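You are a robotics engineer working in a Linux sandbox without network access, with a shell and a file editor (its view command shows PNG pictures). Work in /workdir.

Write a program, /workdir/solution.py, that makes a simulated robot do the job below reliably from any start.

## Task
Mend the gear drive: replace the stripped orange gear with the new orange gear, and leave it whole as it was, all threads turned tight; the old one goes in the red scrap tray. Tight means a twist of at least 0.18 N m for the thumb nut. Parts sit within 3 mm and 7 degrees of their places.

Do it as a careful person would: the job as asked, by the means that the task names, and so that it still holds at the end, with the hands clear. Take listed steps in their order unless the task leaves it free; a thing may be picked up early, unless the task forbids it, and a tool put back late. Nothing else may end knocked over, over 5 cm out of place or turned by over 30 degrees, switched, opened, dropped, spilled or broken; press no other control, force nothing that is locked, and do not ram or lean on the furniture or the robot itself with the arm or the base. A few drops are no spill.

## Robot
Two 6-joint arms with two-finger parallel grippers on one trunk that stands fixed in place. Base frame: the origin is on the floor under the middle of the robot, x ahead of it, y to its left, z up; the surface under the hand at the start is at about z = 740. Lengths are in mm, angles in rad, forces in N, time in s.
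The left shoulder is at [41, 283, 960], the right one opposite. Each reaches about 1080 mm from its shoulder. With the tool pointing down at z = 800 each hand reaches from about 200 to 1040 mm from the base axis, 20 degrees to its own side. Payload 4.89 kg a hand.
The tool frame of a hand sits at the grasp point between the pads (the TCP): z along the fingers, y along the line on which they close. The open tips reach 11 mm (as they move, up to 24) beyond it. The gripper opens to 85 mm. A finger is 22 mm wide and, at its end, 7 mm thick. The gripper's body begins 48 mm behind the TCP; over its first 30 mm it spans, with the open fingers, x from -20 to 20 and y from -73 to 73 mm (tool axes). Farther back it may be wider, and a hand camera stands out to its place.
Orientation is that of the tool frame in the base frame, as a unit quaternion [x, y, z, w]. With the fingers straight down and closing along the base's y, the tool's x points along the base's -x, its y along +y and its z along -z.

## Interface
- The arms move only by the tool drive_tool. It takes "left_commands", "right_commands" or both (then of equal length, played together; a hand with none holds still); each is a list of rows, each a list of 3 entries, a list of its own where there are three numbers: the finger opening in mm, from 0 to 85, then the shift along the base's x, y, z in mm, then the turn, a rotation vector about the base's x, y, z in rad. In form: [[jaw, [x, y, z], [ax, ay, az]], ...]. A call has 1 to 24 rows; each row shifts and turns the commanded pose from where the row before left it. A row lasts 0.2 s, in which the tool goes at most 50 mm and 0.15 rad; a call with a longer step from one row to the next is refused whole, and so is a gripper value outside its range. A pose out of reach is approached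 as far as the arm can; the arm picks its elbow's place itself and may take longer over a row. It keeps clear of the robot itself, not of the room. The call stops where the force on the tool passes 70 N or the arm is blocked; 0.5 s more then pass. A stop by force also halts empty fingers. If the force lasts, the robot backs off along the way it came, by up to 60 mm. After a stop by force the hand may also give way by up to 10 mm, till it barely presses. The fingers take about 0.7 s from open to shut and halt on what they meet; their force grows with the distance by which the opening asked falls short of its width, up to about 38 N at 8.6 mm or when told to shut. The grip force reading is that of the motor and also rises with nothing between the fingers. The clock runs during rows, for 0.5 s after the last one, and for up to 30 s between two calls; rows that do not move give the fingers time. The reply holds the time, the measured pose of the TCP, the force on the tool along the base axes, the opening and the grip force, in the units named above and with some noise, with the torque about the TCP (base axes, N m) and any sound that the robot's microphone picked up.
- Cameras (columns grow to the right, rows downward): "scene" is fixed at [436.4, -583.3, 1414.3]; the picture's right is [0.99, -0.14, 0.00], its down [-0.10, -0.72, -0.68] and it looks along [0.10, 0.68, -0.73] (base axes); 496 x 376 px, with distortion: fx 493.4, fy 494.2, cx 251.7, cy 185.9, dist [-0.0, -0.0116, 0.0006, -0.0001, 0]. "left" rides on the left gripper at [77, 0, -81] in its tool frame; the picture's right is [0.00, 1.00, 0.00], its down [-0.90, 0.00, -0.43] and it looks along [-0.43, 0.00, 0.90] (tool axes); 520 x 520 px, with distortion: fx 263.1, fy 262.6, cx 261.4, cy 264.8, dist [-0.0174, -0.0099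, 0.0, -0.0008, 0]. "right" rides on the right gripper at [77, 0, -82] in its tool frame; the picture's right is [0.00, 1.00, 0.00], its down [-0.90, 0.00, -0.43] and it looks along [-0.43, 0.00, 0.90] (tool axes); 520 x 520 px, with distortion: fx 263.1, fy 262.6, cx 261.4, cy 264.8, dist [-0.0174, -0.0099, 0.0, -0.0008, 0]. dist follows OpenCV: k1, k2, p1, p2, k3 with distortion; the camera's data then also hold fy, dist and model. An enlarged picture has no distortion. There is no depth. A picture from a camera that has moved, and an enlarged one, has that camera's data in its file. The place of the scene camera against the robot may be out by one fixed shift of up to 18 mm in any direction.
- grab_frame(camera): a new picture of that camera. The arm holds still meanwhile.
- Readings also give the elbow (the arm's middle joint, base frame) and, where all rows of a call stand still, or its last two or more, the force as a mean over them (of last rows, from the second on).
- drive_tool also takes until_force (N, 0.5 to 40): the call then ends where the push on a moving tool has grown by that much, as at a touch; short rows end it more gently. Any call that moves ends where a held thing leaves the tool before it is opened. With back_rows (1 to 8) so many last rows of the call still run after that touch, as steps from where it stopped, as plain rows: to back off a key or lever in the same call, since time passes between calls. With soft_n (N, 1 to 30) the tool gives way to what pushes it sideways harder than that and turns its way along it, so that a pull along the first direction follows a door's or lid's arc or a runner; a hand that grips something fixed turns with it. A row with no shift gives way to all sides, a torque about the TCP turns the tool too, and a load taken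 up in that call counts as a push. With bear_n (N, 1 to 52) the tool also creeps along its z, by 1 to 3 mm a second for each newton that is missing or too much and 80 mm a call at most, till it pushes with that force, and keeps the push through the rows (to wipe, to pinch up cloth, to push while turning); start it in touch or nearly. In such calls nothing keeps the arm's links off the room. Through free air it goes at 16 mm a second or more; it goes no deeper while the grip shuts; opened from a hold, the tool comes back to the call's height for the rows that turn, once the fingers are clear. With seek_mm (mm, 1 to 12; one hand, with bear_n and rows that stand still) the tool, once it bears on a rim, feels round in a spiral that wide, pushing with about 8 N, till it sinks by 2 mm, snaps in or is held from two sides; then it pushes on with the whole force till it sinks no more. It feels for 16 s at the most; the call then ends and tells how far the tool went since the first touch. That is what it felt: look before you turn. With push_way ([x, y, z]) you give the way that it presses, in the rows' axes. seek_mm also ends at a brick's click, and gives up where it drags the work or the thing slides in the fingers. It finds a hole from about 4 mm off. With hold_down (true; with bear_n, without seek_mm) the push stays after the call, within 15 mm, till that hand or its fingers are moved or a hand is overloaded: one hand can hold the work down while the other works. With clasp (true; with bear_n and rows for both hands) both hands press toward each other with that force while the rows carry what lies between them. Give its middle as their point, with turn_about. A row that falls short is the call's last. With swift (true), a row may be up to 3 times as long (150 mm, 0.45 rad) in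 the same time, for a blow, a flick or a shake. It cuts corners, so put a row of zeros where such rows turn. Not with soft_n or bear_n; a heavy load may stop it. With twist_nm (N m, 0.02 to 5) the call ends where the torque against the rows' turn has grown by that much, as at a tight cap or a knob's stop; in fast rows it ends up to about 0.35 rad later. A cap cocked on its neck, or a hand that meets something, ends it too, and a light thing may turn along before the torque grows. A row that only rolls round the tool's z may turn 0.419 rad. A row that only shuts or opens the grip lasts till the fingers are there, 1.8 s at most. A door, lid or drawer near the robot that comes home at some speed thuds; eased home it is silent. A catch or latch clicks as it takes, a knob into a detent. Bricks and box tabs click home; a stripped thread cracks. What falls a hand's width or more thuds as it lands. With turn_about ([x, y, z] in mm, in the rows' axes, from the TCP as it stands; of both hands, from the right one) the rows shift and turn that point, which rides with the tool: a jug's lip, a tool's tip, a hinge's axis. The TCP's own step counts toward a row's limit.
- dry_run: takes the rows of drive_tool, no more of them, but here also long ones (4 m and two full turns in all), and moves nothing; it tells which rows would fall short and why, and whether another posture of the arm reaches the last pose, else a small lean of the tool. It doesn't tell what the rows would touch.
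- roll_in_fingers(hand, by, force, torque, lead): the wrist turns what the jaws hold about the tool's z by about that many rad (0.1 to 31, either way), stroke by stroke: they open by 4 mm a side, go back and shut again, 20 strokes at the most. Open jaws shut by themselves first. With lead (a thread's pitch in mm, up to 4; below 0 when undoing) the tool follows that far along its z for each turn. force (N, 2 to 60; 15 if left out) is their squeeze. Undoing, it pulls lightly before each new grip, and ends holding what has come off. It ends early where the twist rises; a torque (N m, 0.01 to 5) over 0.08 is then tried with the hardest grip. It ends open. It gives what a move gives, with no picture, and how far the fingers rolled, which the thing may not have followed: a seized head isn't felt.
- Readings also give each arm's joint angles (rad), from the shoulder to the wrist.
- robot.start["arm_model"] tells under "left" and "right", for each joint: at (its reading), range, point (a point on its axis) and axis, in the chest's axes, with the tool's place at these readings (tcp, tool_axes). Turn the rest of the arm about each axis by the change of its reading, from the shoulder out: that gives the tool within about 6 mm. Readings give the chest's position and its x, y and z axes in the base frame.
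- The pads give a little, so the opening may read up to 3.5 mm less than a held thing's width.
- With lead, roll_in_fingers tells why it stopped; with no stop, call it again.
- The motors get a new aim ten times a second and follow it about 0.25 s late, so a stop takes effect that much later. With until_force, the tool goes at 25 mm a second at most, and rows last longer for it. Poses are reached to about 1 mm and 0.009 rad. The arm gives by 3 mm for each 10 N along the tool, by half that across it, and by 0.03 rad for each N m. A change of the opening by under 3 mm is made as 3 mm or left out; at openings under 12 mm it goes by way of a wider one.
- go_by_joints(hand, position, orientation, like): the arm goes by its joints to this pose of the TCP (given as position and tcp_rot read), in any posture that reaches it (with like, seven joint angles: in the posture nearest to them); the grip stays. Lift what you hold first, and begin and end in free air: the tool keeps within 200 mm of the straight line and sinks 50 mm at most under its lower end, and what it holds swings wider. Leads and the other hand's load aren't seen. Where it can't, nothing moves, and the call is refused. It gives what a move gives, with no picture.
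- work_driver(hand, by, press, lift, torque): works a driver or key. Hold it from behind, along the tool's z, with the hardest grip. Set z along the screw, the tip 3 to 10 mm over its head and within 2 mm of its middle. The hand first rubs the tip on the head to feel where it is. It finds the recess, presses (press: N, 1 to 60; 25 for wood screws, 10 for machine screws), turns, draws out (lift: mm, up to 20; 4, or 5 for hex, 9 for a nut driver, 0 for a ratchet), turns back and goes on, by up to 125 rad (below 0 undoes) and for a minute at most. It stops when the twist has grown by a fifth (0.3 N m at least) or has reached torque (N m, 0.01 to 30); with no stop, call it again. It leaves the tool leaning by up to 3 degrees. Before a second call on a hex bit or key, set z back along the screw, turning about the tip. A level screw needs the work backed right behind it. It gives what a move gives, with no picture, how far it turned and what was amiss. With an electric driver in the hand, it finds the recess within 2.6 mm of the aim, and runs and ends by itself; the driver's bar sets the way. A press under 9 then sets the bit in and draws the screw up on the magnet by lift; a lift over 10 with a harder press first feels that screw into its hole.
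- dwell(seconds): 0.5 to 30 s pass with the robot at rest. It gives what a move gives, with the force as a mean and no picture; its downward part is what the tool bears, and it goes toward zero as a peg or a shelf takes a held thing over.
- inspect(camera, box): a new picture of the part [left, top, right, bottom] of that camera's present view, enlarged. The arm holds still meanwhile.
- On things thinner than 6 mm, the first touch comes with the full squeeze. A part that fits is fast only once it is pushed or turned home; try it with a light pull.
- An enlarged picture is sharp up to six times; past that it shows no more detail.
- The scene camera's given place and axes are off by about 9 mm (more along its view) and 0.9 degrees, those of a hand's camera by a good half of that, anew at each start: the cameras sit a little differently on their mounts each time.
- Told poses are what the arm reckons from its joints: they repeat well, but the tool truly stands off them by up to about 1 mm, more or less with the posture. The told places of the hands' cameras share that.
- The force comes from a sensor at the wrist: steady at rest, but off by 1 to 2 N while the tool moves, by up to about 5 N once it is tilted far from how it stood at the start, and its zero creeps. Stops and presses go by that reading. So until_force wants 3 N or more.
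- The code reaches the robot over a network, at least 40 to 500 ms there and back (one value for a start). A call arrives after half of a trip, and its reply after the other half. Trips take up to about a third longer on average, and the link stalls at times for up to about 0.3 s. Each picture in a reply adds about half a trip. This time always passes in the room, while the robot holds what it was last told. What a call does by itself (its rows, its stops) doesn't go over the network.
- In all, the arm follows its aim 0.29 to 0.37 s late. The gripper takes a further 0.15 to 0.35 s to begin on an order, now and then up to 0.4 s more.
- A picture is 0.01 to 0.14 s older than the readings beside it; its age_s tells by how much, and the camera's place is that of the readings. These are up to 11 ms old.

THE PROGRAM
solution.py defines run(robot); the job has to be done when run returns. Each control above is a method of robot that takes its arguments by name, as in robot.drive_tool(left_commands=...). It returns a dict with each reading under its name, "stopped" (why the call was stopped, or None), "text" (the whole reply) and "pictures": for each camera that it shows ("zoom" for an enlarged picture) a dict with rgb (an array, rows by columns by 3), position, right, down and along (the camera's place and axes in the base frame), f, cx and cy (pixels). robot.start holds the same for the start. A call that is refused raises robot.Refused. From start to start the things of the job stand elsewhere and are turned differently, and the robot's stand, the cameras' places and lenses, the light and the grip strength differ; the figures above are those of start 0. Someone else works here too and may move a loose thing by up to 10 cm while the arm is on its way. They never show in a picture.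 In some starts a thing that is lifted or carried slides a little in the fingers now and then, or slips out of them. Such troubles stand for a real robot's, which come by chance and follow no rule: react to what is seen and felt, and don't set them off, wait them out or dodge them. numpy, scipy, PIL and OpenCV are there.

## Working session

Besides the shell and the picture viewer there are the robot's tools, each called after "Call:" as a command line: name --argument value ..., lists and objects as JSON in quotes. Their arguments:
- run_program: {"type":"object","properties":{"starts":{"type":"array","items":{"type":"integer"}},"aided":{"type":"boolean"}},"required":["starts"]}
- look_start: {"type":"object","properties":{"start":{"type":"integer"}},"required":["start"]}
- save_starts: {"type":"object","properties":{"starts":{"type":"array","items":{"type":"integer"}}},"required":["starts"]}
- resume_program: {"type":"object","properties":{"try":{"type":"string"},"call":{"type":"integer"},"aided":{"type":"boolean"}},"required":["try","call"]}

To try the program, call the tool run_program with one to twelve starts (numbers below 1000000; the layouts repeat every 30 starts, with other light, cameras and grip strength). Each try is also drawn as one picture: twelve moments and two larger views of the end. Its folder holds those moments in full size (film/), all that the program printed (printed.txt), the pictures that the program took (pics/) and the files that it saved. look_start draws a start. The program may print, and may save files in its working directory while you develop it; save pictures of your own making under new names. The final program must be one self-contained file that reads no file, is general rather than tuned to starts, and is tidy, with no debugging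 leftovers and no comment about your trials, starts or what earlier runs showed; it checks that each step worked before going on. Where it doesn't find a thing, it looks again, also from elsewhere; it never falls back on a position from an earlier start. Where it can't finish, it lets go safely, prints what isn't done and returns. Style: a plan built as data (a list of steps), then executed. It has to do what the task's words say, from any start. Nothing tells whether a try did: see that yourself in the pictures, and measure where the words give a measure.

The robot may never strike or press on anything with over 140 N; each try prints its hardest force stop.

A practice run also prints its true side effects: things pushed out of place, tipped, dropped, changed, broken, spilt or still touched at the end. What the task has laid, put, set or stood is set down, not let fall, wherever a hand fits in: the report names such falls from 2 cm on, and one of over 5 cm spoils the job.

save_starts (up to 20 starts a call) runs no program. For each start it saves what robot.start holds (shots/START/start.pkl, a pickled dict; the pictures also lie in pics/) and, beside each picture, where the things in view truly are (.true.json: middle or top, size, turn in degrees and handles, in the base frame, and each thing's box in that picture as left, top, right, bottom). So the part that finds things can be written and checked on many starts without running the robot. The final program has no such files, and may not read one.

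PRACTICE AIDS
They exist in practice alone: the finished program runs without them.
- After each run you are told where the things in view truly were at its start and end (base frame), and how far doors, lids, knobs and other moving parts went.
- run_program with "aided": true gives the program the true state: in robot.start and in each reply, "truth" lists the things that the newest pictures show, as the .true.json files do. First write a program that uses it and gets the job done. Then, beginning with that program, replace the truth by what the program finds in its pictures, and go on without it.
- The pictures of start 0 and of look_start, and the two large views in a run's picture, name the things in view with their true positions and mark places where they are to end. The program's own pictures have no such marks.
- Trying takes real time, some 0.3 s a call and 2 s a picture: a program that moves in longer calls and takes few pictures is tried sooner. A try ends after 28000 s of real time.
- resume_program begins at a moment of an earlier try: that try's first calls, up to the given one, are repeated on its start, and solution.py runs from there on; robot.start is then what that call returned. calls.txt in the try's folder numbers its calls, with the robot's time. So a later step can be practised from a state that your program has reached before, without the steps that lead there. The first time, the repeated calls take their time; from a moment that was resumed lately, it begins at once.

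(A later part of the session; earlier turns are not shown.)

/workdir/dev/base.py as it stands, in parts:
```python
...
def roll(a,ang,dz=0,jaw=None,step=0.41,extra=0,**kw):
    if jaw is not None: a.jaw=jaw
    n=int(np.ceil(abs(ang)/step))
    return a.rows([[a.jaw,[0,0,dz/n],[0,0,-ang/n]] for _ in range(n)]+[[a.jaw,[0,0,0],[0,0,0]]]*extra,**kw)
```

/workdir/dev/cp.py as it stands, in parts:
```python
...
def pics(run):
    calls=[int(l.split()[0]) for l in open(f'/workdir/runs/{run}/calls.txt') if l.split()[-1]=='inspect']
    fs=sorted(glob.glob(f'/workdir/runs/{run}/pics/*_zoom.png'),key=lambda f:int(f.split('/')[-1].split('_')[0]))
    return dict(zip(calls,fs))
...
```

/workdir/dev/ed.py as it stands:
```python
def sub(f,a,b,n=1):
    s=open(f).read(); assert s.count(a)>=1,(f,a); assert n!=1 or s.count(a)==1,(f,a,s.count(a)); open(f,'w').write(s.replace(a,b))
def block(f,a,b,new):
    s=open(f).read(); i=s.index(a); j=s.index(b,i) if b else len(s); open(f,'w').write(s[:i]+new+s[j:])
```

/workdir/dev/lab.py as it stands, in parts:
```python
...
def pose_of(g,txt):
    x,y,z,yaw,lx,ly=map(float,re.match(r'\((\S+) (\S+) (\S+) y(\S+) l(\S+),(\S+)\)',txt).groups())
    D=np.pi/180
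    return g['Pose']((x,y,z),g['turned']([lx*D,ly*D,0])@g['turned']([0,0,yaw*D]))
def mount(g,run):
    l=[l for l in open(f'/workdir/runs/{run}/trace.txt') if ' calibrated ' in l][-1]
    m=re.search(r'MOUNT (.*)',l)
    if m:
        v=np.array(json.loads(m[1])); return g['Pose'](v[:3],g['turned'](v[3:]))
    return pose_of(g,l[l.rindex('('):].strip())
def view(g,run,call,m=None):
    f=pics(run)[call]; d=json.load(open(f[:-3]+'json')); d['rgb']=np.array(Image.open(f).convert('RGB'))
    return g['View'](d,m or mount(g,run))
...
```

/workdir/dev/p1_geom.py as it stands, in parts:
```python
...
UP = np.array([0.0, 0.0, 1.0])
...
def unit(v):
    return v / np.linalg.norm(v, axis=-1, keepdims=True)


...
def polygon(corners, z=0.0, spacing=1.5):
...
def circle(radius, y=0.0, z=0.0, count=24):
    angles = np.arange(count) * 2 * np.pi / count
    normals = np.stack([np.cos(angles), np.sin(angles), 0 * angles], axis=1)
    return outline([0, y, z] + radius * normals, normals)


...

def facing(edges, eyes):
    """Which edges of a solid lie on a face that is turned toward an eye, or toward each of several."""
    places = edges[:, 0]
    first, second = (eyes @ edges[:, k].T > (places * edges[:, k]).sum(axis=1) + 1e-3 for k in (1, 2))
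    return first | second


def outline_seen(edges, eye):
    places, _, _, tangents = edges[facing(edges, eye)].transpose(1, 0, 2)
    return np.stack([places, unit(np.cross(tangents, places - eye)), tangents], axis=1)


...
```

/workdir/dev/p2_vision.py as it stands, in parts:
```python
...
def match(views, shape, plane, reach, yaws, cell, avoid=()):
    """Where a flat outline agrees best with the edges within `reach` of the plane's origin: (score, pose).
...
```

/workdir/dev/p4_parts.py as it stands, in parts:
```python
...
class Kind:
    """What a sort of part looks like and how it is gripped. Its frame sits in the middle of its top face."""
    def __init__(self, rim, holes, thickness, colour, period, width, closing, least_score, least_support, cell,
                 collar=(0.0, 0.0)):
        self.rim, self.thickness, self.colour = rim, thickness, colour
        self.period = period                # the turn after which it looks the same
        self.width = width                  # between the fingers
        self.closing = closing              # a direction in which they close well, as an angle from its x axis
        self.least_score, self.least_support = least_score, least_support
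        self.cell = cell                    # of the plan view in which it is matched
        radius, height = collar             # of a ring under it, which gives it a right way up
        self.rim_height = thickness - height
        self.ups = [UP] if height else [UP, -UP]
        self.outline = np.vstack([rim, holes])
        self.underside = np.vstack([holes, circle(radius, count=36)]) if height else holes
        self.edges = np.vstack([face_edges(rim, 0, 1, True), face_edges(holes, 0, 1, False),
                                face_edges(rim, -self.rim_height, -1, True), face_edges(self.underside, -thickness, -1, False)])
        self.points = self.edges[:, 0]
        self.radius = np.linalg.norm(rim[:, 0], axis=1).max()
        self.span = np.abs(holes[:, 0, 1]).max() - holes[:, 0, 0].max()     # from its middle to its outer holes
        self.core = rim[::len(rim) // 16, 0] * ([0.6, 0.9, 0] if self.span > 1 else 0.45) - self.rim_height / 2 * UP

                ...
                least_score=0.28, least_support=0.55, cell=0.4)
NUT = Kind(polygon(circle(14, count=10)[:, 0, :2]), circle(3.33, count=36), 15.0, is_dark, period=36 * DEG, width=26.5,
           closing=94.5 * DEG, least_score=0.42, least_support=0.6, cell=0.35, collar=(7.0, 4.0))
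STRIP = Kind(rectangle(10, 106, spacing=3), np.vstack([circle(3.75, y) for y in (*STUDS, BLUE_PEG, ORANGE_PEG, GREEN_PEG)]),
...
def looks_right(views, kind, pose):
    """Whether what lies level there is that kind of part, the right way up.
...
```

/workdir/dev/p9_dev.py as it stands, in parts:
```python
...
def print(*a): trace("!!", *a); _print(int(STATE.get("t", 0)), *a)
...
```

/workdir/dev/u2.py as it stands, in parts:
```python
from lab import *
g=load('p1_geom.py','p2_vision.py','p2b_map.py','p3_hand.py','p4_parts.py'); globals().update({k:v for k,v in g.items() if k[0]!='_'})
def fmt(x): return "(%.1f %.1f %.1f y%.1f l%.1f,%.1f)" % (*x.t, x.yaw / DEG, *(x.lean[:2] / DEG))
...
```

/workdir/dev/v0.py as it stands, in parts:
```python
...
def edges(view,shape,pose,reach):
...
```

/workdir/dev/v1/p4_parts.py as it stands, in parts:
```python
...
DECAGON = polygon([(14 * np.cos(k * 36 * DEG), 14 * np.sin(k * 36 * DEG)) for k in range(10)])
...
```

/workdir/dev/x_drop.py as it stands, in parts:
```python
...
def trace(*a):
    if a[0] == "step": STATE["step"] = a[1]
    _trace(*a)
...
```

View /workdir/dev/t.png

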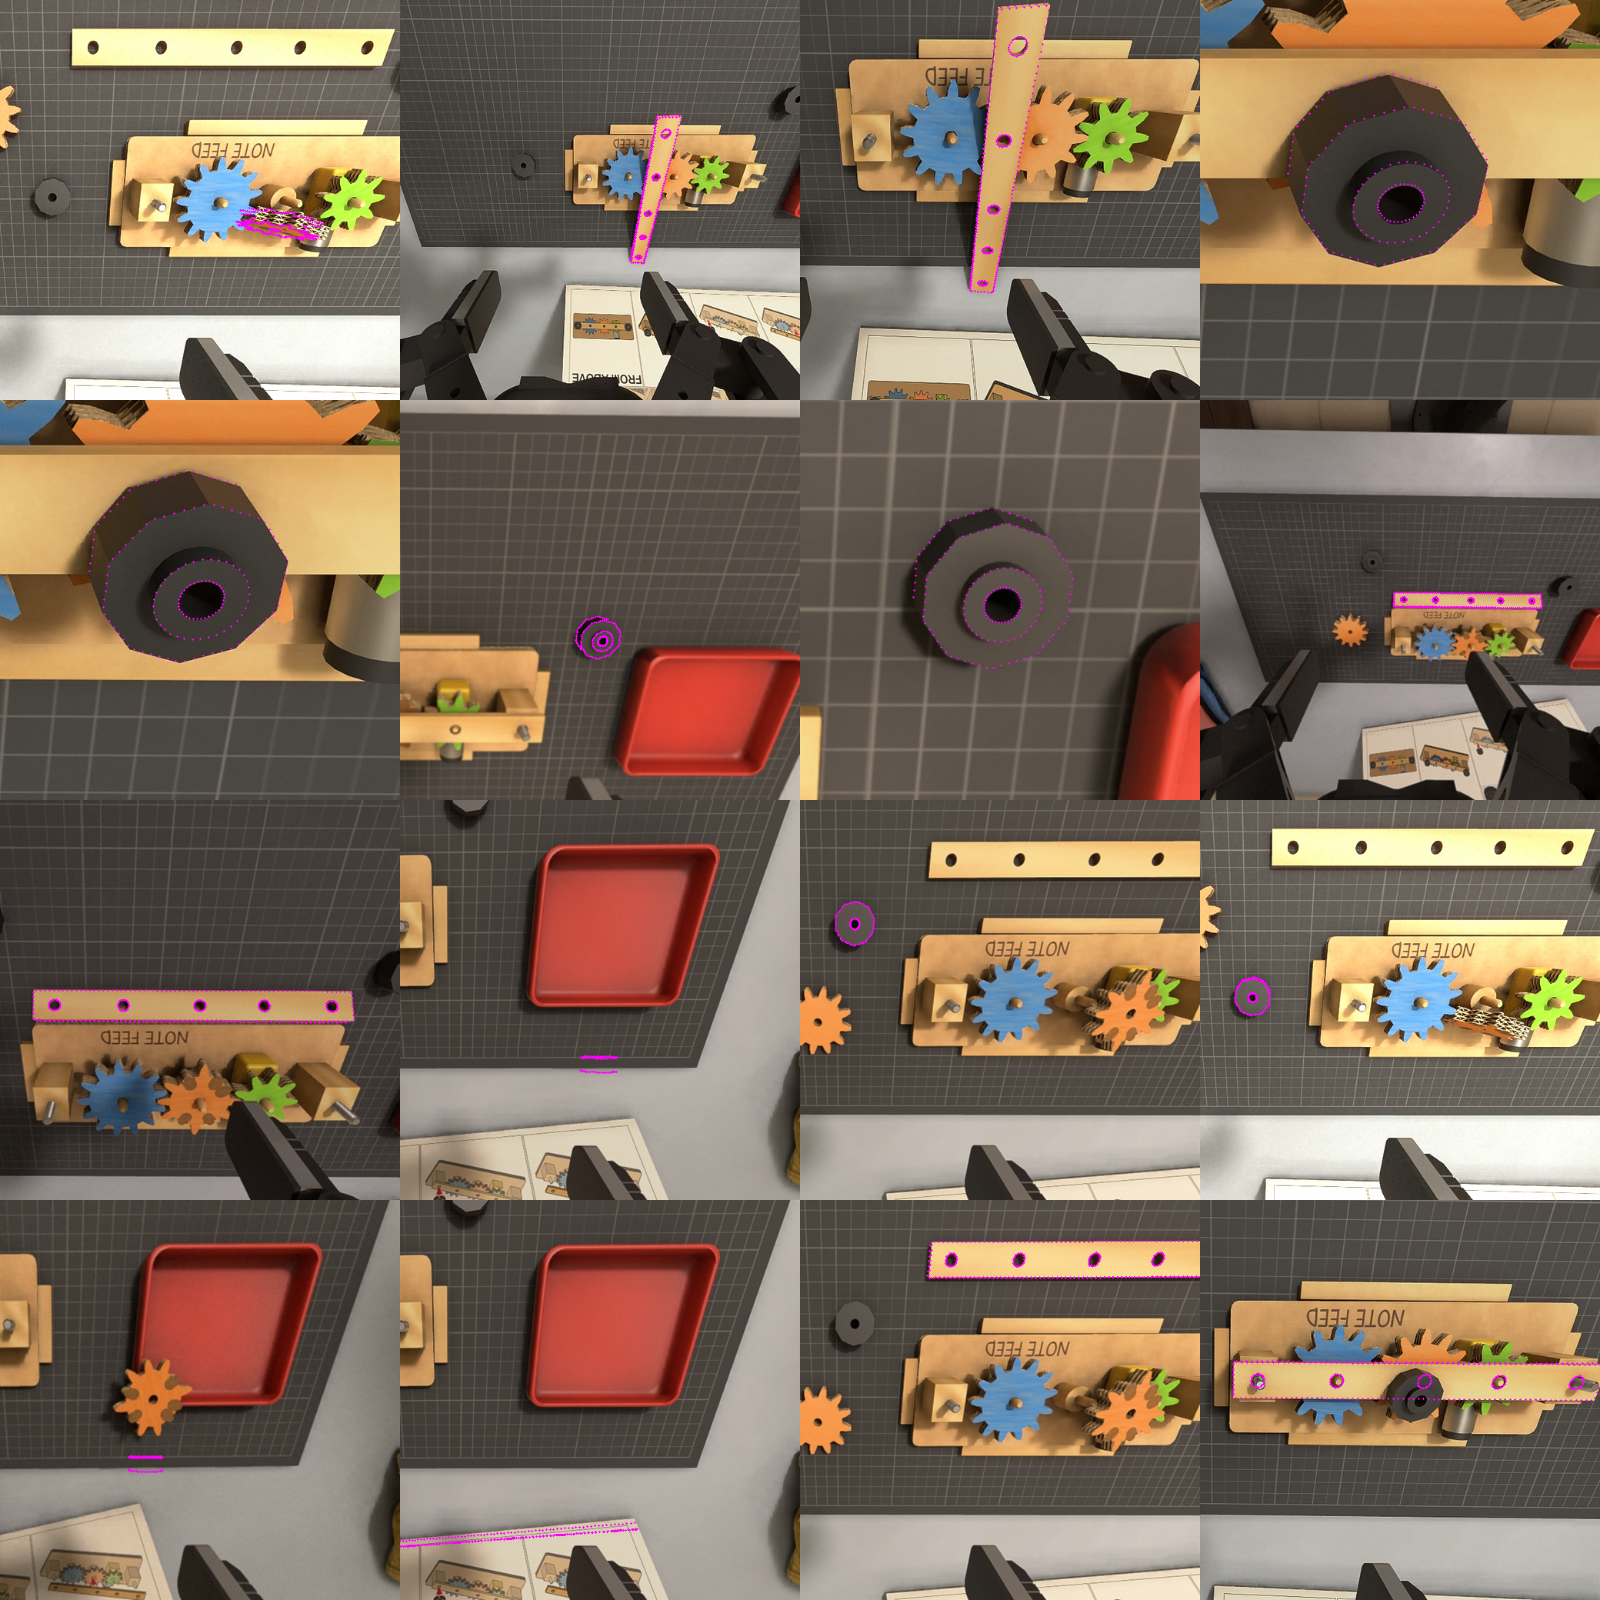

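```bash
cd /workdir/dev; python - <<'E'
from ed import *
block('p1_geom.py','def facing(','def outline_seen(','''def corner_edges(corners, height):
    """The upright edges of a prism under a polygon, in the same form."""
    walls = np.cross(unit(np.roll(corners, -1, axis=0) - corners), UP)
    return np.array([[corner - depth * UP, before, after, UP] for depth in np.linspace(1, height - 1, 6)
                     for corner, before, after in zip(corners, np.roll(walls, 1, axis=0), walls)])


def facing(edges, eyes):
    """Which edges of a solid lie on a face that is turned toward an eye, or toward each of several."""
    first, second = (unit(eyes) @ edges[:, k].T for k in (1, 2))
    return (first > 0.15) | (second > 0.1)


''')
sub('p4_parts.py','''        self.points = self.edges[:, 0]
''','''        self.points = self.edges[:, 0]
        if flats:
            self.edges = np.vstack([self.edges, corner_edges(circle(self.radius, count=flats)[:, 0], self.rim_height)])
''')
sub('p4_parts.py','''        self.radius = np.linalg.norm(rim[:, 0], axis=1).max()
''','')
sub('p4_parts.py','''        self.outline = np.vstack([rim, holes])
''','''        self.radius = np.linalg.norm(rim[:, 0], axis=1).max()
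        self.outline = np.vstack([rim, holes])
''')
sub('p4_parts.py','collar=(0.0, 0.0)):','collar=(0.0, 0.0), corners=None):')
sub('p4_parts.py','''        if flats:
            self.edges = np.vstack([self.edges, corner_edges(circle(self.radius, count=flats)[:, 0], self.rim_height)])
''','''        if corners is not None:
            self.edges = np.vstack([self.edges, corner_edges(corners, self.rim_height)])
''')
sub('p4_parts.py','''NUT = Kind(polygon(circle(14, count=10)[:, 0, :2]),''','''DECAGON = circle(14, count=10)[:, 0]
NUT = Kind(polygon(DECAGON[:, :2]),''')
sub('p4_parts.py','collar=(7.0, 4.0))','collar=(7.0, 4.0), corners=DECAGON)')
E
python u4.py  019_start66:266 019_start60:268 019_start63:400,408,295 019_start62:230,238 019_start61:262,270 019_start60:252,268:nut 019_start66:266,258,274:nut 019_start64:360,368:nut  019_start60:252:strip 019_start66:274,258:strip
cat > u5.py <<'E'
from u2 import *
import glob
out=[]; g['trace']=lambda *a: out.append(a)
for run in sorted(glob.glob('/workdir/runs/019_*'))+['x/017_start30','x/017_start38']:
    run=run.split('/')[-1]; P=pics(run); m=mount(g,run); row=[]
    for l in open(f'/workdir/runs/{run}/trace.txt'):
        k=re.match(r'(\d+) \d+ locate nut (\S+) (\S+) (\(.*\))',l)
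        if k and float(k[3])>.5 and int(k[1]) in P:
            out.clear(); looks_right([view(g,run,int(k[1]),m)],NUT,pose_of(g,k[4])); row.append((round(float(out[-1][1]),2),int(k[1]),float(k[2]),round(float(out[0][1]),2)))
    print(run,len(row),sorted(row)[-7:], min(r[3] for r in row))
E
python u5.py
```

```text
019_start66 hunt 266 old gear [] 0.33 0.22 (464.5 -5.3 774.0 y61.5 l19.1,69.9) tilt 72 5s
019_start60 hunt 268 old gear [] 0.48 0.38 (545.3 -33.7 800.2 y147.9 l-10.3,3.0) tilt 11 5s
019_start63 hunt 295 strip (509.8 [] 0.81 0.55 (533.4 -24.5 781.8 y-86.1 l8.1,20.3) tilt 22 5s
019_start63 hunt 400 second nut [] 0.85 0.71 (495.9 -14.1 795.5 y39.8 l7.5,-172.7) tilt 173 5s
019_start63 tumbled 408 second nut [] 0.78 0.61 (495.8 -14.1 795.7 y107.2 l0.1,-173.1) tilt 173 2s
019_start62 hunt 230 second nut [] 0.76 0.40 (488.3 88.8 754.5 y164.2 l-129.5,122.6) tilt 178 5s
019_start62 tumbled 238 second nut [] 0.87 0.77 (488.2 88.8 755.3 y125.7 l-127.3,127.0) tilt 180 1s
019_start61 hunt 262 strip (388.3 [] 0.93 0.41 (433.2 -109.2 757.7 y0.1 l0.1,-28.5) tilt 28 5s
019_start61 tumbled 270 strip 0.94 [] 0.86 0.53 (433.7 -108.9 757.7 y0.1 l-0.1,-30.6) tilt 31 2s
019_start60 hunt 252 old gear ['nut'] 0.41 0.20 (606.7 182.8 779.1 y-87.6 l2.6,89.8) tilt 90 5s
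019_start60 hunt 268 old gear ['nut'] 0.68 0.48 (491.7 -217.5 762.3 y-112.9 l-0.5,0.4) tilt 1 6s
019_start66 tumbled 258 old gear ['nut'] 0.38 0.38 (505.2 233.4 779.4 y101.2 l1.0,76.1) tilt 76 2s
019_start66 hunt 266 old gear ['nut'] 0.69 0.58 (441.1 -175.4 762.0 y102.9 l0.0,-0.2) tilt 0 6s
019_start66 tumbled 274 old gear ['nut'] 0.36 0.44 (369.3 4.5 762.5 y-52.9 l-0.8,-109.9) tilt 110 2s
019_start64 hunt 360 old gear ['nut'] 0.38 0.19 (606.1 259.5 777.7 y-9.1 l-1.1,90.2) tilt 90 5s
019_start64 tumbled 368 old gear ['nut'] 0.37 0.39 (607.2 235.2 773.3 y-10.0 l-0.2,75.5) tilt 75 2s
019_start60 hunt 252 old gear ['strip'] 0.39 0.23 (709.5 116.3 777.2 y1.8 l-6.7,50.8) tilt 51 5s
019_start66 tumbled 258 old gear ['strip'] 0.00 0.42 (473.6 237.0 839.8 y87.8 l18.1,69.5) tilt 72 2s
019_start66 tumbled 274 old gear ['strip'] 0.09 0.41 (387.2 62.0 763.3 y8.0 l-3.6,86.4) tilt 86 2s
019_start60 29 [(0.17, 152, 0.75, 0.95), (0.17, 156, 0.78, 0.95), (0.17, 160, 0.79, 0.95), (0.18, 132, 0.71, 0.95), (0.18, 168, 0.8, 0.95), (0.19, 148, 0.79, 0.95), (0.21, 140, 0.77, 0.95)] 0.71
019_start61 27 [(0.22, 177, 0.8, 0.95), (0.22, 193, 0.7, 0.95), (0.24, 161, 0.68, 0.95), (0.24, 165, 0.74, 0.95), (0.26, 169, 0.76, 0.95), (0.26, 181, 0.8, 0.95), (0.92, 152, 0.51, 0.95)] 0.95
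019_start62 29 [(0.12, 182, 0.71, 0.95), (0.14, 158, 0.79, 0.95), (0.14, 170, 0.79, 0.95), (0.15, 162, 0.76, 0.95), (0.17, 174, 0.76, 0.95), (0.21, 154, 0.69, 0.95), (0.9, 220, 0.49, 0.95)] 0.62
019_start63 36 [(0.26, 123, 0.73, 0.95), (0.85, 456, 0.58, 0.95), (0.85, 470, 0.56, 0.95), (0.93, 439, 0.55, 0.9), (0.94, 474, 0.55, 0.95), (0.96, 447, 0.56, 0.95), (0.96, 461, 0.6, 0.95)] 0.9
019_start64 27 [(0.26, 163, 0.73, 0.95), (0.28, 159, 0.71, 0.95), (0.29, 58, 0.78, 0.95), (0.31, 171, 0.69, 0.95), (0.32, 175, 0.77, 0.95), (0.35, 183, 0.77, 0.95), (0.36, 167, 0.76, 0.95)] 0.95
019_start65 60 [(0.22, 134, 0.77, 0.95), (0.22, 138, 0.7, 0.95), (0.22, 544, 0.73, 0.95), (0.24, 146, 0.78, 0.95), (0.25, 126, 0.68, 0.95), (0.25, 548, 0.75, 0.95), (0.28, 150, 0.77, 0.95)] 0.0
019_start66 30 [(0.47, 59, 0.68, 0.95), (0.47, 91, 0.69, 0.95), (0.47, 132, 0.71, 0.71), (0.47, 144, 0.82, 0.71), (0.47, 148, 0.78, 0.67), (0.49, 95, 0.77, 0.95), (0.5, 152, 0.82, 0.67)] 0.67
019_start67 29 [(0.12, 126, 0.7, 0.95), (0.14, 134, 0.75, 0.95), (0.14, 150, 0.79, 0.95), (0.15, 138, 0.76, 0.95), (0.15, 142, 0.73, 0.95), (0.15, 154, 0.7, 0.95), (0.15, 158, 0.75, 0.95)] 0.95
017_start30 64 [(0.17, 403, 0.76, 0.95), (0.17, 407, 0.91, 0.95), (0.18, 132, 0.71, 0.9), (0.18, 160, 0.7, 0.81), (0.19, 395, 0.83, 0.95), (0.21, 128, 0.67, 0.81), (0.21, 148, 0.75, 0.86)] 0.0
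017_start38 33 [(0.33, 135, 0.72, 0.95), (0.33, 155, 0.77, 0.95), (0.33, 159, 0.87, 0.95), (0.33, 165, 0.8, 0.95), (0.35, 143, 0.82, 0.95), (0.36, 151, 0.85, 0.95), (0.39, 163, 0.83, 0.95)] 0.62
```

```bash
cd /workdir/dev; wc -l p*.py x_drop.py; cat build.sh; cat p1_geom.py; cat p2_vision.py
```

```text
  147 p1_geom.py
  226 p2_vision.py
   94 p2b_map.py
  145 p3_hand.py
  202 p4_parts.py
  792 p5_job.py
   32 p9_dev.py
   45 x_drop.py
 1683 total
#!/bin/bash
# build.sh dev|final [extra file]
cd /workdir/dev
cat p1_geom.py p2_vision.py p2b_map.py p3_hand.py p4_parts.py p5_job.py > all.py
if [ "$1" = dev ]; then cat all.py p9_dev.py $2 > ../solution.py; else python - <<'PY'
import re
s=open('all.py').read()
s=re.sub(r'(?m)^ *trace\(.*\)\n','',s)
open('../solution.py','w').write(s)
PY
fi
cd /tmp && python -m py_compile /workdir/solution.py && wc -l /workdir/solution.py
"""Mend the gear drive with the right hand, guided by that hand's camera.

Lengths are in mm and angles in rad. The job is the list PLAN at the end of this file.
"""
from dataclasses import dataclass

import cv2
import numpy as np
from scipy.spatial.transform import Rotation

UP = np.array([0.0, 0.0, 1.0])
DEG = np.pi / 180
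TABLE_TOP = 740.0


class Trouble(Exception):
    """A step did not work out."""


# ---------------------------------------------------------------- geometry

def turned(vector):
    return Rotation.from_rotvec(vector).as_matrix()


def unit(v):
    return v / np.linalg.norm(v, axis=-1, keepdims=True)


def nearest(angle, period, wanted):
    """The angle that equals `angle`, give or take whole periods, and lies nearest to `wanted`."""
    return angle + period * np.round((wanted - angle) / period)


class Pose:
    """A place and an orientation."""

    def __init__(self, t=(0, 0, 0), axes=np.eye(3)):
        self.t = np.array(t, float)
        self.axes = np.array(axes, float)

    @classmethod
    def level(cls, x, y, z, yaw=0.0):
        return cls((x, y, z), turned(yaw * UP))

    def __mul__(self, other):
        return Pose(self.at(other.t), self.axes @ other.axes)

    def inverse(self):
        return Pose(-self.t @ self.axes, self.axes.T)

    def at(self, points):
        return np.asarray(points, float) @ self.axes.T + self.t

    def raised(self, rise):
        return Pose(self.t + rise * UP, self.axes)

    def at_height(self, z):
        return self.raised(z - self.t[2])

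    def nudged(self, change):
        """Shifted along and turned about the parent frame's axes."""
        return Pose(self.t + change[:3], turned(change[3:6]) @ self.axes)

    @property
    def yaw(self):
        return np.arctan2(self.axes[1, 0] - self.axes[0, 1], self.axes[0, 0] + self.axes[1, 1])

    @property
    def lean(self):
        """The turn that is left beside the yaw, as a rotation vector."""
        return Rotation.from_matrix(self.axes @ turned(-self.yaw * UP)).as_rotvec()

    @property
    def tilt(self):
        return np.linalg.norm(self.lean)


# An outline is an array of edge points, each with its place, its normal and its tangent.

def outline(points, normals):
    return np.stack([points, normals, np.cross(UP, normals)], axis=1)


def polygon(corners, z=0.0, spacing=1.5):
    corners = np.array([(x, y, z) for x, y in corners], float)
    points, normals = [], []
    for a, b in zip(corners, np.roll(corners, -1, axis=0)):
        count = max(1, round(np.linalg.norm(b - a) / spacing))
        points += [a + (b - a) * (k + 0.5) / count for k in range(count)]
        normals += [np.cross(unit(b - a), UP)] * count
    return outline(np.array(points), np.array(normals))


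def rectangle(half_x, half_y, y=0.0, z=0.0, spacing=1.5):
    corners = [(-half_x, y - half_y), (half_x, y - half_y), (half_x, y + half_y), (-half_x, y + half_y)]
    return polygon(corners, z, spacing)


def circle(radius, y=0.0, z=0.0, count=24):
    angles = np.arange(count) * 2 * np.pi / count
    normals = np.stack([np.cos(angles), np.sin(angles), 0 * angles], axis=1)
    return outline([0, y, z] + radius * normals, normals)


def gear_outline(teeth):
    """The rim of a module 4 gear with a tooth on its x axis."""
    flank = [(2 * teeth - 4.56, 3.0), (2 * teeth - 0.2, 2.42), (2 * teeth + 3.48, 1.12)]
    tooth = np.array([(r, -w, 0) for r, w in flank] + [(r, w, 0) for r, w in flank[::-1]])
    return polygon(np.vstack([tooth @ turned(2 * np.pi * k / teeth * UP).T for k in range(teeth)])[:, :2])


def post_sides(radius, y, heights, eye):
    """The two lines that bound an upright cylinder as it is seen from `eye`."""
    side = unit(np.cross(UP, np.array([0, y, 0]) - eye))
    return np.array([[[0, y, z] + sign * radius * side, sign * side, UP] for z in heights for sign in (-1, 1)])


def face_edges(shape, z, way, walled):
    """The edges of a solid's face that looks up (1) or down (-1), with or without a wall that can be seen.

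    Each point comes with its place, the normals of the two faces that meet there, and its tangent.
    """
    places, normals, tangents = shape.transpose(1, 0, 2)
    return np.stack([places + z * UP, 0 * places + way * UP, walled * normals, tangents], axis=1)


def corner_edges(corners, height):
    """The upright edges of a prism under a polygon, in the same form."""
    walls = np.cross(unit(np.roll(corners, -1, axis=0) - corners), UP)
    return np.array([[corner - depth * UP, before, after, UP] for depth in np.linspace(1, height - 1, 6)
                     for corner, before, after in zip(corners, np.roll(walls, 1, axis=0), walls)])


def facing(edges, eyes):
    """Which edges of a solid lie on a face that is turned toward an eye, or toward each of several."""
    first, second = (unit(eyes) @ edges[:, k].T for k in (1, 2))
    return (first > 0.15) | (second > 0.1)


def outline_seen(edges, eye):
    places, _, _, tangents = edges[facing(edges, eye)].transpose(1, 0, 2)
    return np.stack([places, unit(np.cross(tangents, places - eye)), tangents], axis=1)


def lattice(xs, ys, zs):
    return np.stack(np.meshgrid(xs, ys, zs), axis=-1).reshape(-1, 3)


# ---------------------------------------------------------------- vision

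FIXED = 1e-5


class View:
    """An enlarged picture, which is free of distortion, and the pose of its camera."""

    def __init__(self, picture, mount_error):
        self.told = Pose(picture["position"], np.array([picture[k] for k in ("right", "down", "along")]).T)
        self.camera = self.told * mount_error
        self.focal = picture["f"]
        self.centre = np.array([picture["cx"], picture["cy"]])
        self.rgb = np.asarray(picture["rgb"], np.float32)
        self.smooth = cv2.GaussianBlur(self.rgb, (0, 0), 0.8)

    def pixel_size(self, point):
        return max((point - self.camera.t) @ self.camera.axes[:, 2], 30.0) / self.focal

    def sample(self, points, image):
        """The image's values at a 2-D array of points in space, and which of those are in view."""
        seen = (points - self.camera.t) @ self.camera.axes
        uv = (self.focal * seen[..., :2] / np.maximum(seen[..., 2:], 1.0) + self.centre).astype(np.float32)
        inside = ((uv > 2) & (uv < np.array(image.shape[1::-1]) - 3)).all(axis=-1)
        return cv2.remap(image, uv[..., 0], uv[..., 1], cv2.INTER_LINEAR, borderMode=cv2.BORDER_REPLICATE), inside

    def plan_view(self, plane, cells_x, cells_y, cell):
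        """The picture redrawn on a plane, for so many cells to either side of its origin."""
        x, y = np.meshgrid(np.arange(-cells_x, cells_x + 1), np.arange(-cells_y, cells_y + 1))
        image = cv2.GaussianBlur(self.rgb, (0, 0), max(0.8, 0.8 * cell / self.pixel_size(plane.t)))
        return self.sample(plane.at(cell * np.stack([x, y, 0 * x], axis=-1)), image)


def edge_field(image, inside):
    """Thinned edges as the cosine and sine of twice their direction; faint ones count nearly in full."""
    gx, gy = (cv2.Sobel(image, cv2.CV_32F, *order) / 8 for order in ((1, 0), (0, 1)))
    angle = np.arctan2((2 * gx * gy).sum(axis=2), (gx * gx - gy * gy).sum(axis=2)) / 2
    size = np.sqrt((gx * gx + gy * gy).sum(axis=2))
    x, y = np.meshgrid(*(np.arange(n, dtype=np.float32) for n in size.shape[::-1]))
    ridge = inside.copy()
    for sign in (-1, 1):
        ridge &= size >= cv2.remap(size, x + sign * np.cos(angle), y + sign * np.sin(angle), cv2.INTER_LINEAR)
    grain = 2.5 * np.percentile(size[inside], 25) + 0.1 if inside.any() else 1.0
    weight = ridge * size ** 4 / (size ** 4 + np.float32(grain) ** 4)
    return np.stack([weight * np.cos(2 * angle), weight * np.sin(2 * angle)], axis=-1)


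def match(views, shape, plane, reach, yaws, cell, avoid=()):
    """Where a flat outline agrees best with the edges within `reach` of the plane's origin: (score, pose).

    The places in `avoid` are left out.
    """
    size = int(np.linalg.norm(shape[:, 0], axis=1).max() / cell) + 2
    cells_x, cells_y = (np.broadcast_to(reach, 2) / cell).astype(int)
    field, cover = 0, 0
    for view in views:
        image, inside = view.plan_view(plane, cells_x + size, cells_y + size, cell)
        field, cover = field + edge_field(image, inside), cover + inside
    field = cv2.GaussianBlur((field / np.maximum(cover, 1)[..., None]).astype(np.float32), (0, 0), 1.2) * 3.0
    best = (-np.inf, plane)
    for yaw in yaws:
        points, normals, _ = (shape @ turned(yaw * UP).T).transpose(1, 0, 2)
        columns, rows = np.round(points[:, :2] / cell).astype(int).T + size
        doubled = 2 * np.arctan2(normals[:, 1], normals[:, 0])
        stencil = np.zeros((2 * size + 1, 2 * size + 1, 2), np.float32)
        np.add.at(stencil, (rows, columns), np.stack([np.cos(doubled), np.sin(doubled)], axis=1) / len(shape))
        score = cv2.matchTemplate(field, stencil, cv2.TM_CCORR)
        for place in avoid:
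            centre = plane.inverse().at(place)[:2] / cell + (cells_x, cells_y)
            cv2.circle(score, tuple(int(c) for c in centre), int(15 / cell), 0.0, -1)
        row, column = np.unravel_index(score.argmax(), score.shape)
        if score[row, column] > best[0]:
            best = (score[row, column], plane * Pose.level((column - cells_x) * cell, (row - cells_y) * cell, 0, yaw))
    return best


def find_edges(view, shape, pose, reach):
    """Look for an edge along each normal of the posed outline.

    Gives the points, how far along its normal each one's edge lies (NaN for none), the normal of the
    plane through that edge and the camera, and the distance to that plane.
    """
    points, normals, tangents = (shape @ pose.axes.T).transpose(1, 0, 2)
    points = points + pose.t
    pace = 0.7 * view.pixel_size(points.mean(axis=0))
    steps = np.arange(-int(reach / pace) - 3, int(reach / pace) + 4) * pace
    lines = points[:, None] + steps[:, None] * normals[:, None]
    samples = [view.sample(lines + along * tangents[:, None], view.smooth) for along in (-0.3, -0.1, 0.1, 0.3)]
    colour = np.mean([values for values, _ in samples], axis=0)
    slope = np.linalg.norm(colour[:, 2:] - colour[:, :-2], axis=2)
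    before, here, after = slope[:, :-2], slope[:, 1:-1], slope[:, 2:]
    merit = ((here >= before) & (here > after) & (here > 1.5)) * np.sqrt(here) * np.exp(-(steps[2:-2] / reach) ** 2)
    pick = (np.arange(len(points)), merit.argmax(axis=1))
    bend = np.minimum(before[pick] - 2 * here[pick] + after[pick], -1e-6)
    offsets = steps[2:-2][pick[1]] + pace * (before[pick] - after[pick]) / (2 * bend)
    offsets[(merit[pick] == 0) | ~samples[0][1].all(axis=1)] = np.nan
    planes = unit(np.cross(tangents, points + offsets[:, None] * normals - view.camera.t))
    return points, offsets, planes, offsets * (planes * normals).sum(axis=1)


def fit(views, shape, pose, freedom, reaches=(1.2, 0.8, 0.5, 0.4), mount=None):
    """Fit an outline's pose to the edges in the views.

    `shape` is an outline, or makes one for a given place of the eye. `freedom` tells how far the six
    numbers of the pose may be off. With `mount`, the camera's mounting error is fitted too. Gives the pose,
    the share of the points in view that lie on an edge, and the mounting error.
    """
    stiffness = 1 / np.r_[freedom, [FIXED] * 6 if mount is None else [5, 5, 5, 0.02, 0.02, 0.02]] ** 2
    change = np.zeros(12)
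    for reach in reaches:
        now = pose.nudged(change)
        rows, gaps = [], []
        for view in views:
            if mount is not None:
                view.camera = view.told * mount.nudged(change[6:])
            edges = shape(now.inverse().at(view.camera.t)) if callable(shape) else shape
            edges = edges[view.sample(now.at(edges[:, :1]), view.smooth)[1][:, 0]]
            if len(edges):
                points, _, planes, gap = find_edges(view, edges, now, reach)
                rows.append(np.hstack([planes, np.cross(points - now.t, planes), -planes @ view.told.axes,
                                       -np.cross(points - view.camera.t, planes) @ view.told.axes]))
                gaps.append(gap)
        if not rows:
            return pose, 0.0, mount
        rows, gaps = np.vstack(rows), np.concatenate(gaps)
        found = ~np.isnan(gaps)
        rows, gaps, step = rows[found], gaps[found], np.zeros(12)
        for shrink in 0.8 ** np.arange(8):
            weights = (1 + ((gaps - rows @ step) / max(0.3 * reach * shrink, 0.08)) ** 2) ** -1.5 / 0.3 ** 2
            step = np.linalg.solve(rows.T @ (rows * weights[:, None]) + np.diag(stiffness),
                                   rows.T @ (weights * gaps) - stiffness * change)
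        change += step
    support = (np.abs(gaps - rows @ step) < 0.15).sum() / len(found)
    return pose.nudged(change), support, None if mount is None else mount.nudged(change[6:])


def is_dark(image):
    """Where an image is dark and grey like the board and the nuts."""
    value = image.max(axis=-1)
    return (value < 150) & (np.ptp(image, axis=-1) < 0.35 * value + 4)


def is_wooden(image):
    red, green, blue = np.moveaxis(image, -1, 0)
    return (green > 0.62 * red) & (green < 1.05 * red) & (blue < 0.8 * red) & (red > 70)


def is_orange(image):
    """Where an image is orange; that pales where it is very bright."""
    red, green, blue = np.moveaxis(image, -1, 0)
    return (green < red * (0.665 + 0.1 * np.clip((red - 225) / 30, 0, 1))) & (green - blue > 0.2 * red) & (red > 70)


class Clues:
    """The edges and the colours of some views, at a scale of `cell` mm, for trying many poses of a part."""

    def __init__(self, views, kind, place, cell, avoid):
        self.kind, self.avoid, self.layers = kind, avoid, []
        self.edges = kind.edges[::max(1, round(len(kind.edges) * cell / 240))].astype(np.float32)
        for view in views:
            scale = min(1.0, view.pixel_size(place) / cell)
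            image = cv2.GaussianBlur(cv2.resize(view.rgb, None, fx=scale, fy=scale, interpolation=cv2.INTER_AREA), (0, 0), 0.7)
            field = edge_field(image, np.ones(image.shape[:2], bool)).astype(np.float32)
            alike = kind.colour(image).astype(np.float32)
            self.layers.append((view.camera, np.float32(view.focal * scale), ((view.centre + 0.5) * scale - 0.5).astype(np.float32),
                                cv2.GaussianBlur(field, (0, 0), 1.2) * 3.0, cv2.GaussianBlur(alike, (0, 0), 1.0)))

    def scores(self, places, axes):
        """How well the part agrees with the views in each of many poses."""
        return np.concatenate([self.score_batch(places[k:k + 500], axes[k:k + 500]) for k in range(0, len(places), 500)])

    def score_batch(self, places, axes):
        agreement = length = likeness = weights = 0
        for camera, focal, centre, field, alike in self.layers:
            turn = (camera.axes.T @ axes).astype(np.float32).transpose(1, 0, 2)
            shift = ((places - camera.t) @ camera.axes).astype(np.float32).T[..., None]

            def project(points, image):
                x, y, z = turn @ points.T.astype(np.float32) + shift
                u, v = x / z, y / z
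                return u, v, cv2.remap(image, focal * u + centre[0], focal * v + centre[1], cv2.INTER_LINEAR)

            u, v, found = project(self.edges[:, 0], field)
            x, y, z = turn @ self.edges[:, 3].T
            du, dv = x - u * z, y - v * z
            size = np.sqrt(du * du + dv * dv) + 1e-6
            eyes = -(turn * shift).sum(axis=0)
            shown = facing(self.edges, eyes)
            agreement += (shown * (found[..., 0] * (dv * dv - du * du) - 2 * found[..., 1] * du * dv) / size).sum(axis=1)
            length += (shown * size).sum(axis=1)
            weight = 0.05 + np.abs(unit(eyes)[:, 2])
            likeness += weight * project(self.kind.core, alike)[2].mean(axis=1)
            weights += weight
        lowest = (axes[:, 2] @ self.edges[:, 0].T).min(axis=1) + places[:, 2]
        possible = lowest > TABLE_TOP - 3
        for place in self.avoid:
            possible &= np.linalg.norm(places - place, axis=1) > 8
        return possible * likeness / weights * agreement / np.sqrt((length + 1) * len(self.layers) * len(self.edges) / 2)


def hunt(views, kind, places, axes, avoid, chance):
    """The pose of a part, at any tilt, that agrees best with the views: (score, pose).

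    The best of the many poses given are improved by random steps, on an ever finer scale. The places
    in `avoid` are left out.
    """
    middle = places.mean(axis=0)
    half_x, half_y = kind.rim[:, 0, :2].max(axis=0)
    for cell, count, rounds in ((1.8, 600, 4), (1.1, 200, 6), (0.7, 50, 8), (0.45, 12, 10)):
        clues = Clues(views, kind, middle, cell, avoid)
        scores = clues.scores(places, axes)
        best = np.argsort(-scores)[:count]
        places, axes, scores, count = places[best], axes[best], scores[best], len(best)
        for _ in range(rounds):
            steps = chance.standard_t(2, (count, 30, 6)) * (chance.random((count, 30, 6)) < 0.6)
            steps *= cell * np.array([0.6, 0.6 * half_y / half_x, 1.5, 1.5 / half_y, 1.2 / half_x, 0.6 / half_y])
            steps[:, :3, 5] += np.pi
            new_places = places[:, None] + steps[..., :3] @ axes.transpose(0, 2, 1)
            new_axes = axes[:, None] @ turned(steps[..., 3:].reshape(-1, 3)).reshape(count, -1, 3, 3)
            new_scores = clues.scores(new_places.reshape(-1, 3), new_axes.reshape(-1, 3, 3)).reshape(count, -1)
            better = np.flatnonzero(new_scores.max(axis=1) > scores)
            pick = better, new_scores[better].argmax(axis=1)
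            places[better], axes[better], scores[better] = new_places[pick], new_axes[pick], new_scores[pick]
    return scores.max(), Pose(places[scores.argmax()], axes[scores.argmax()])
```

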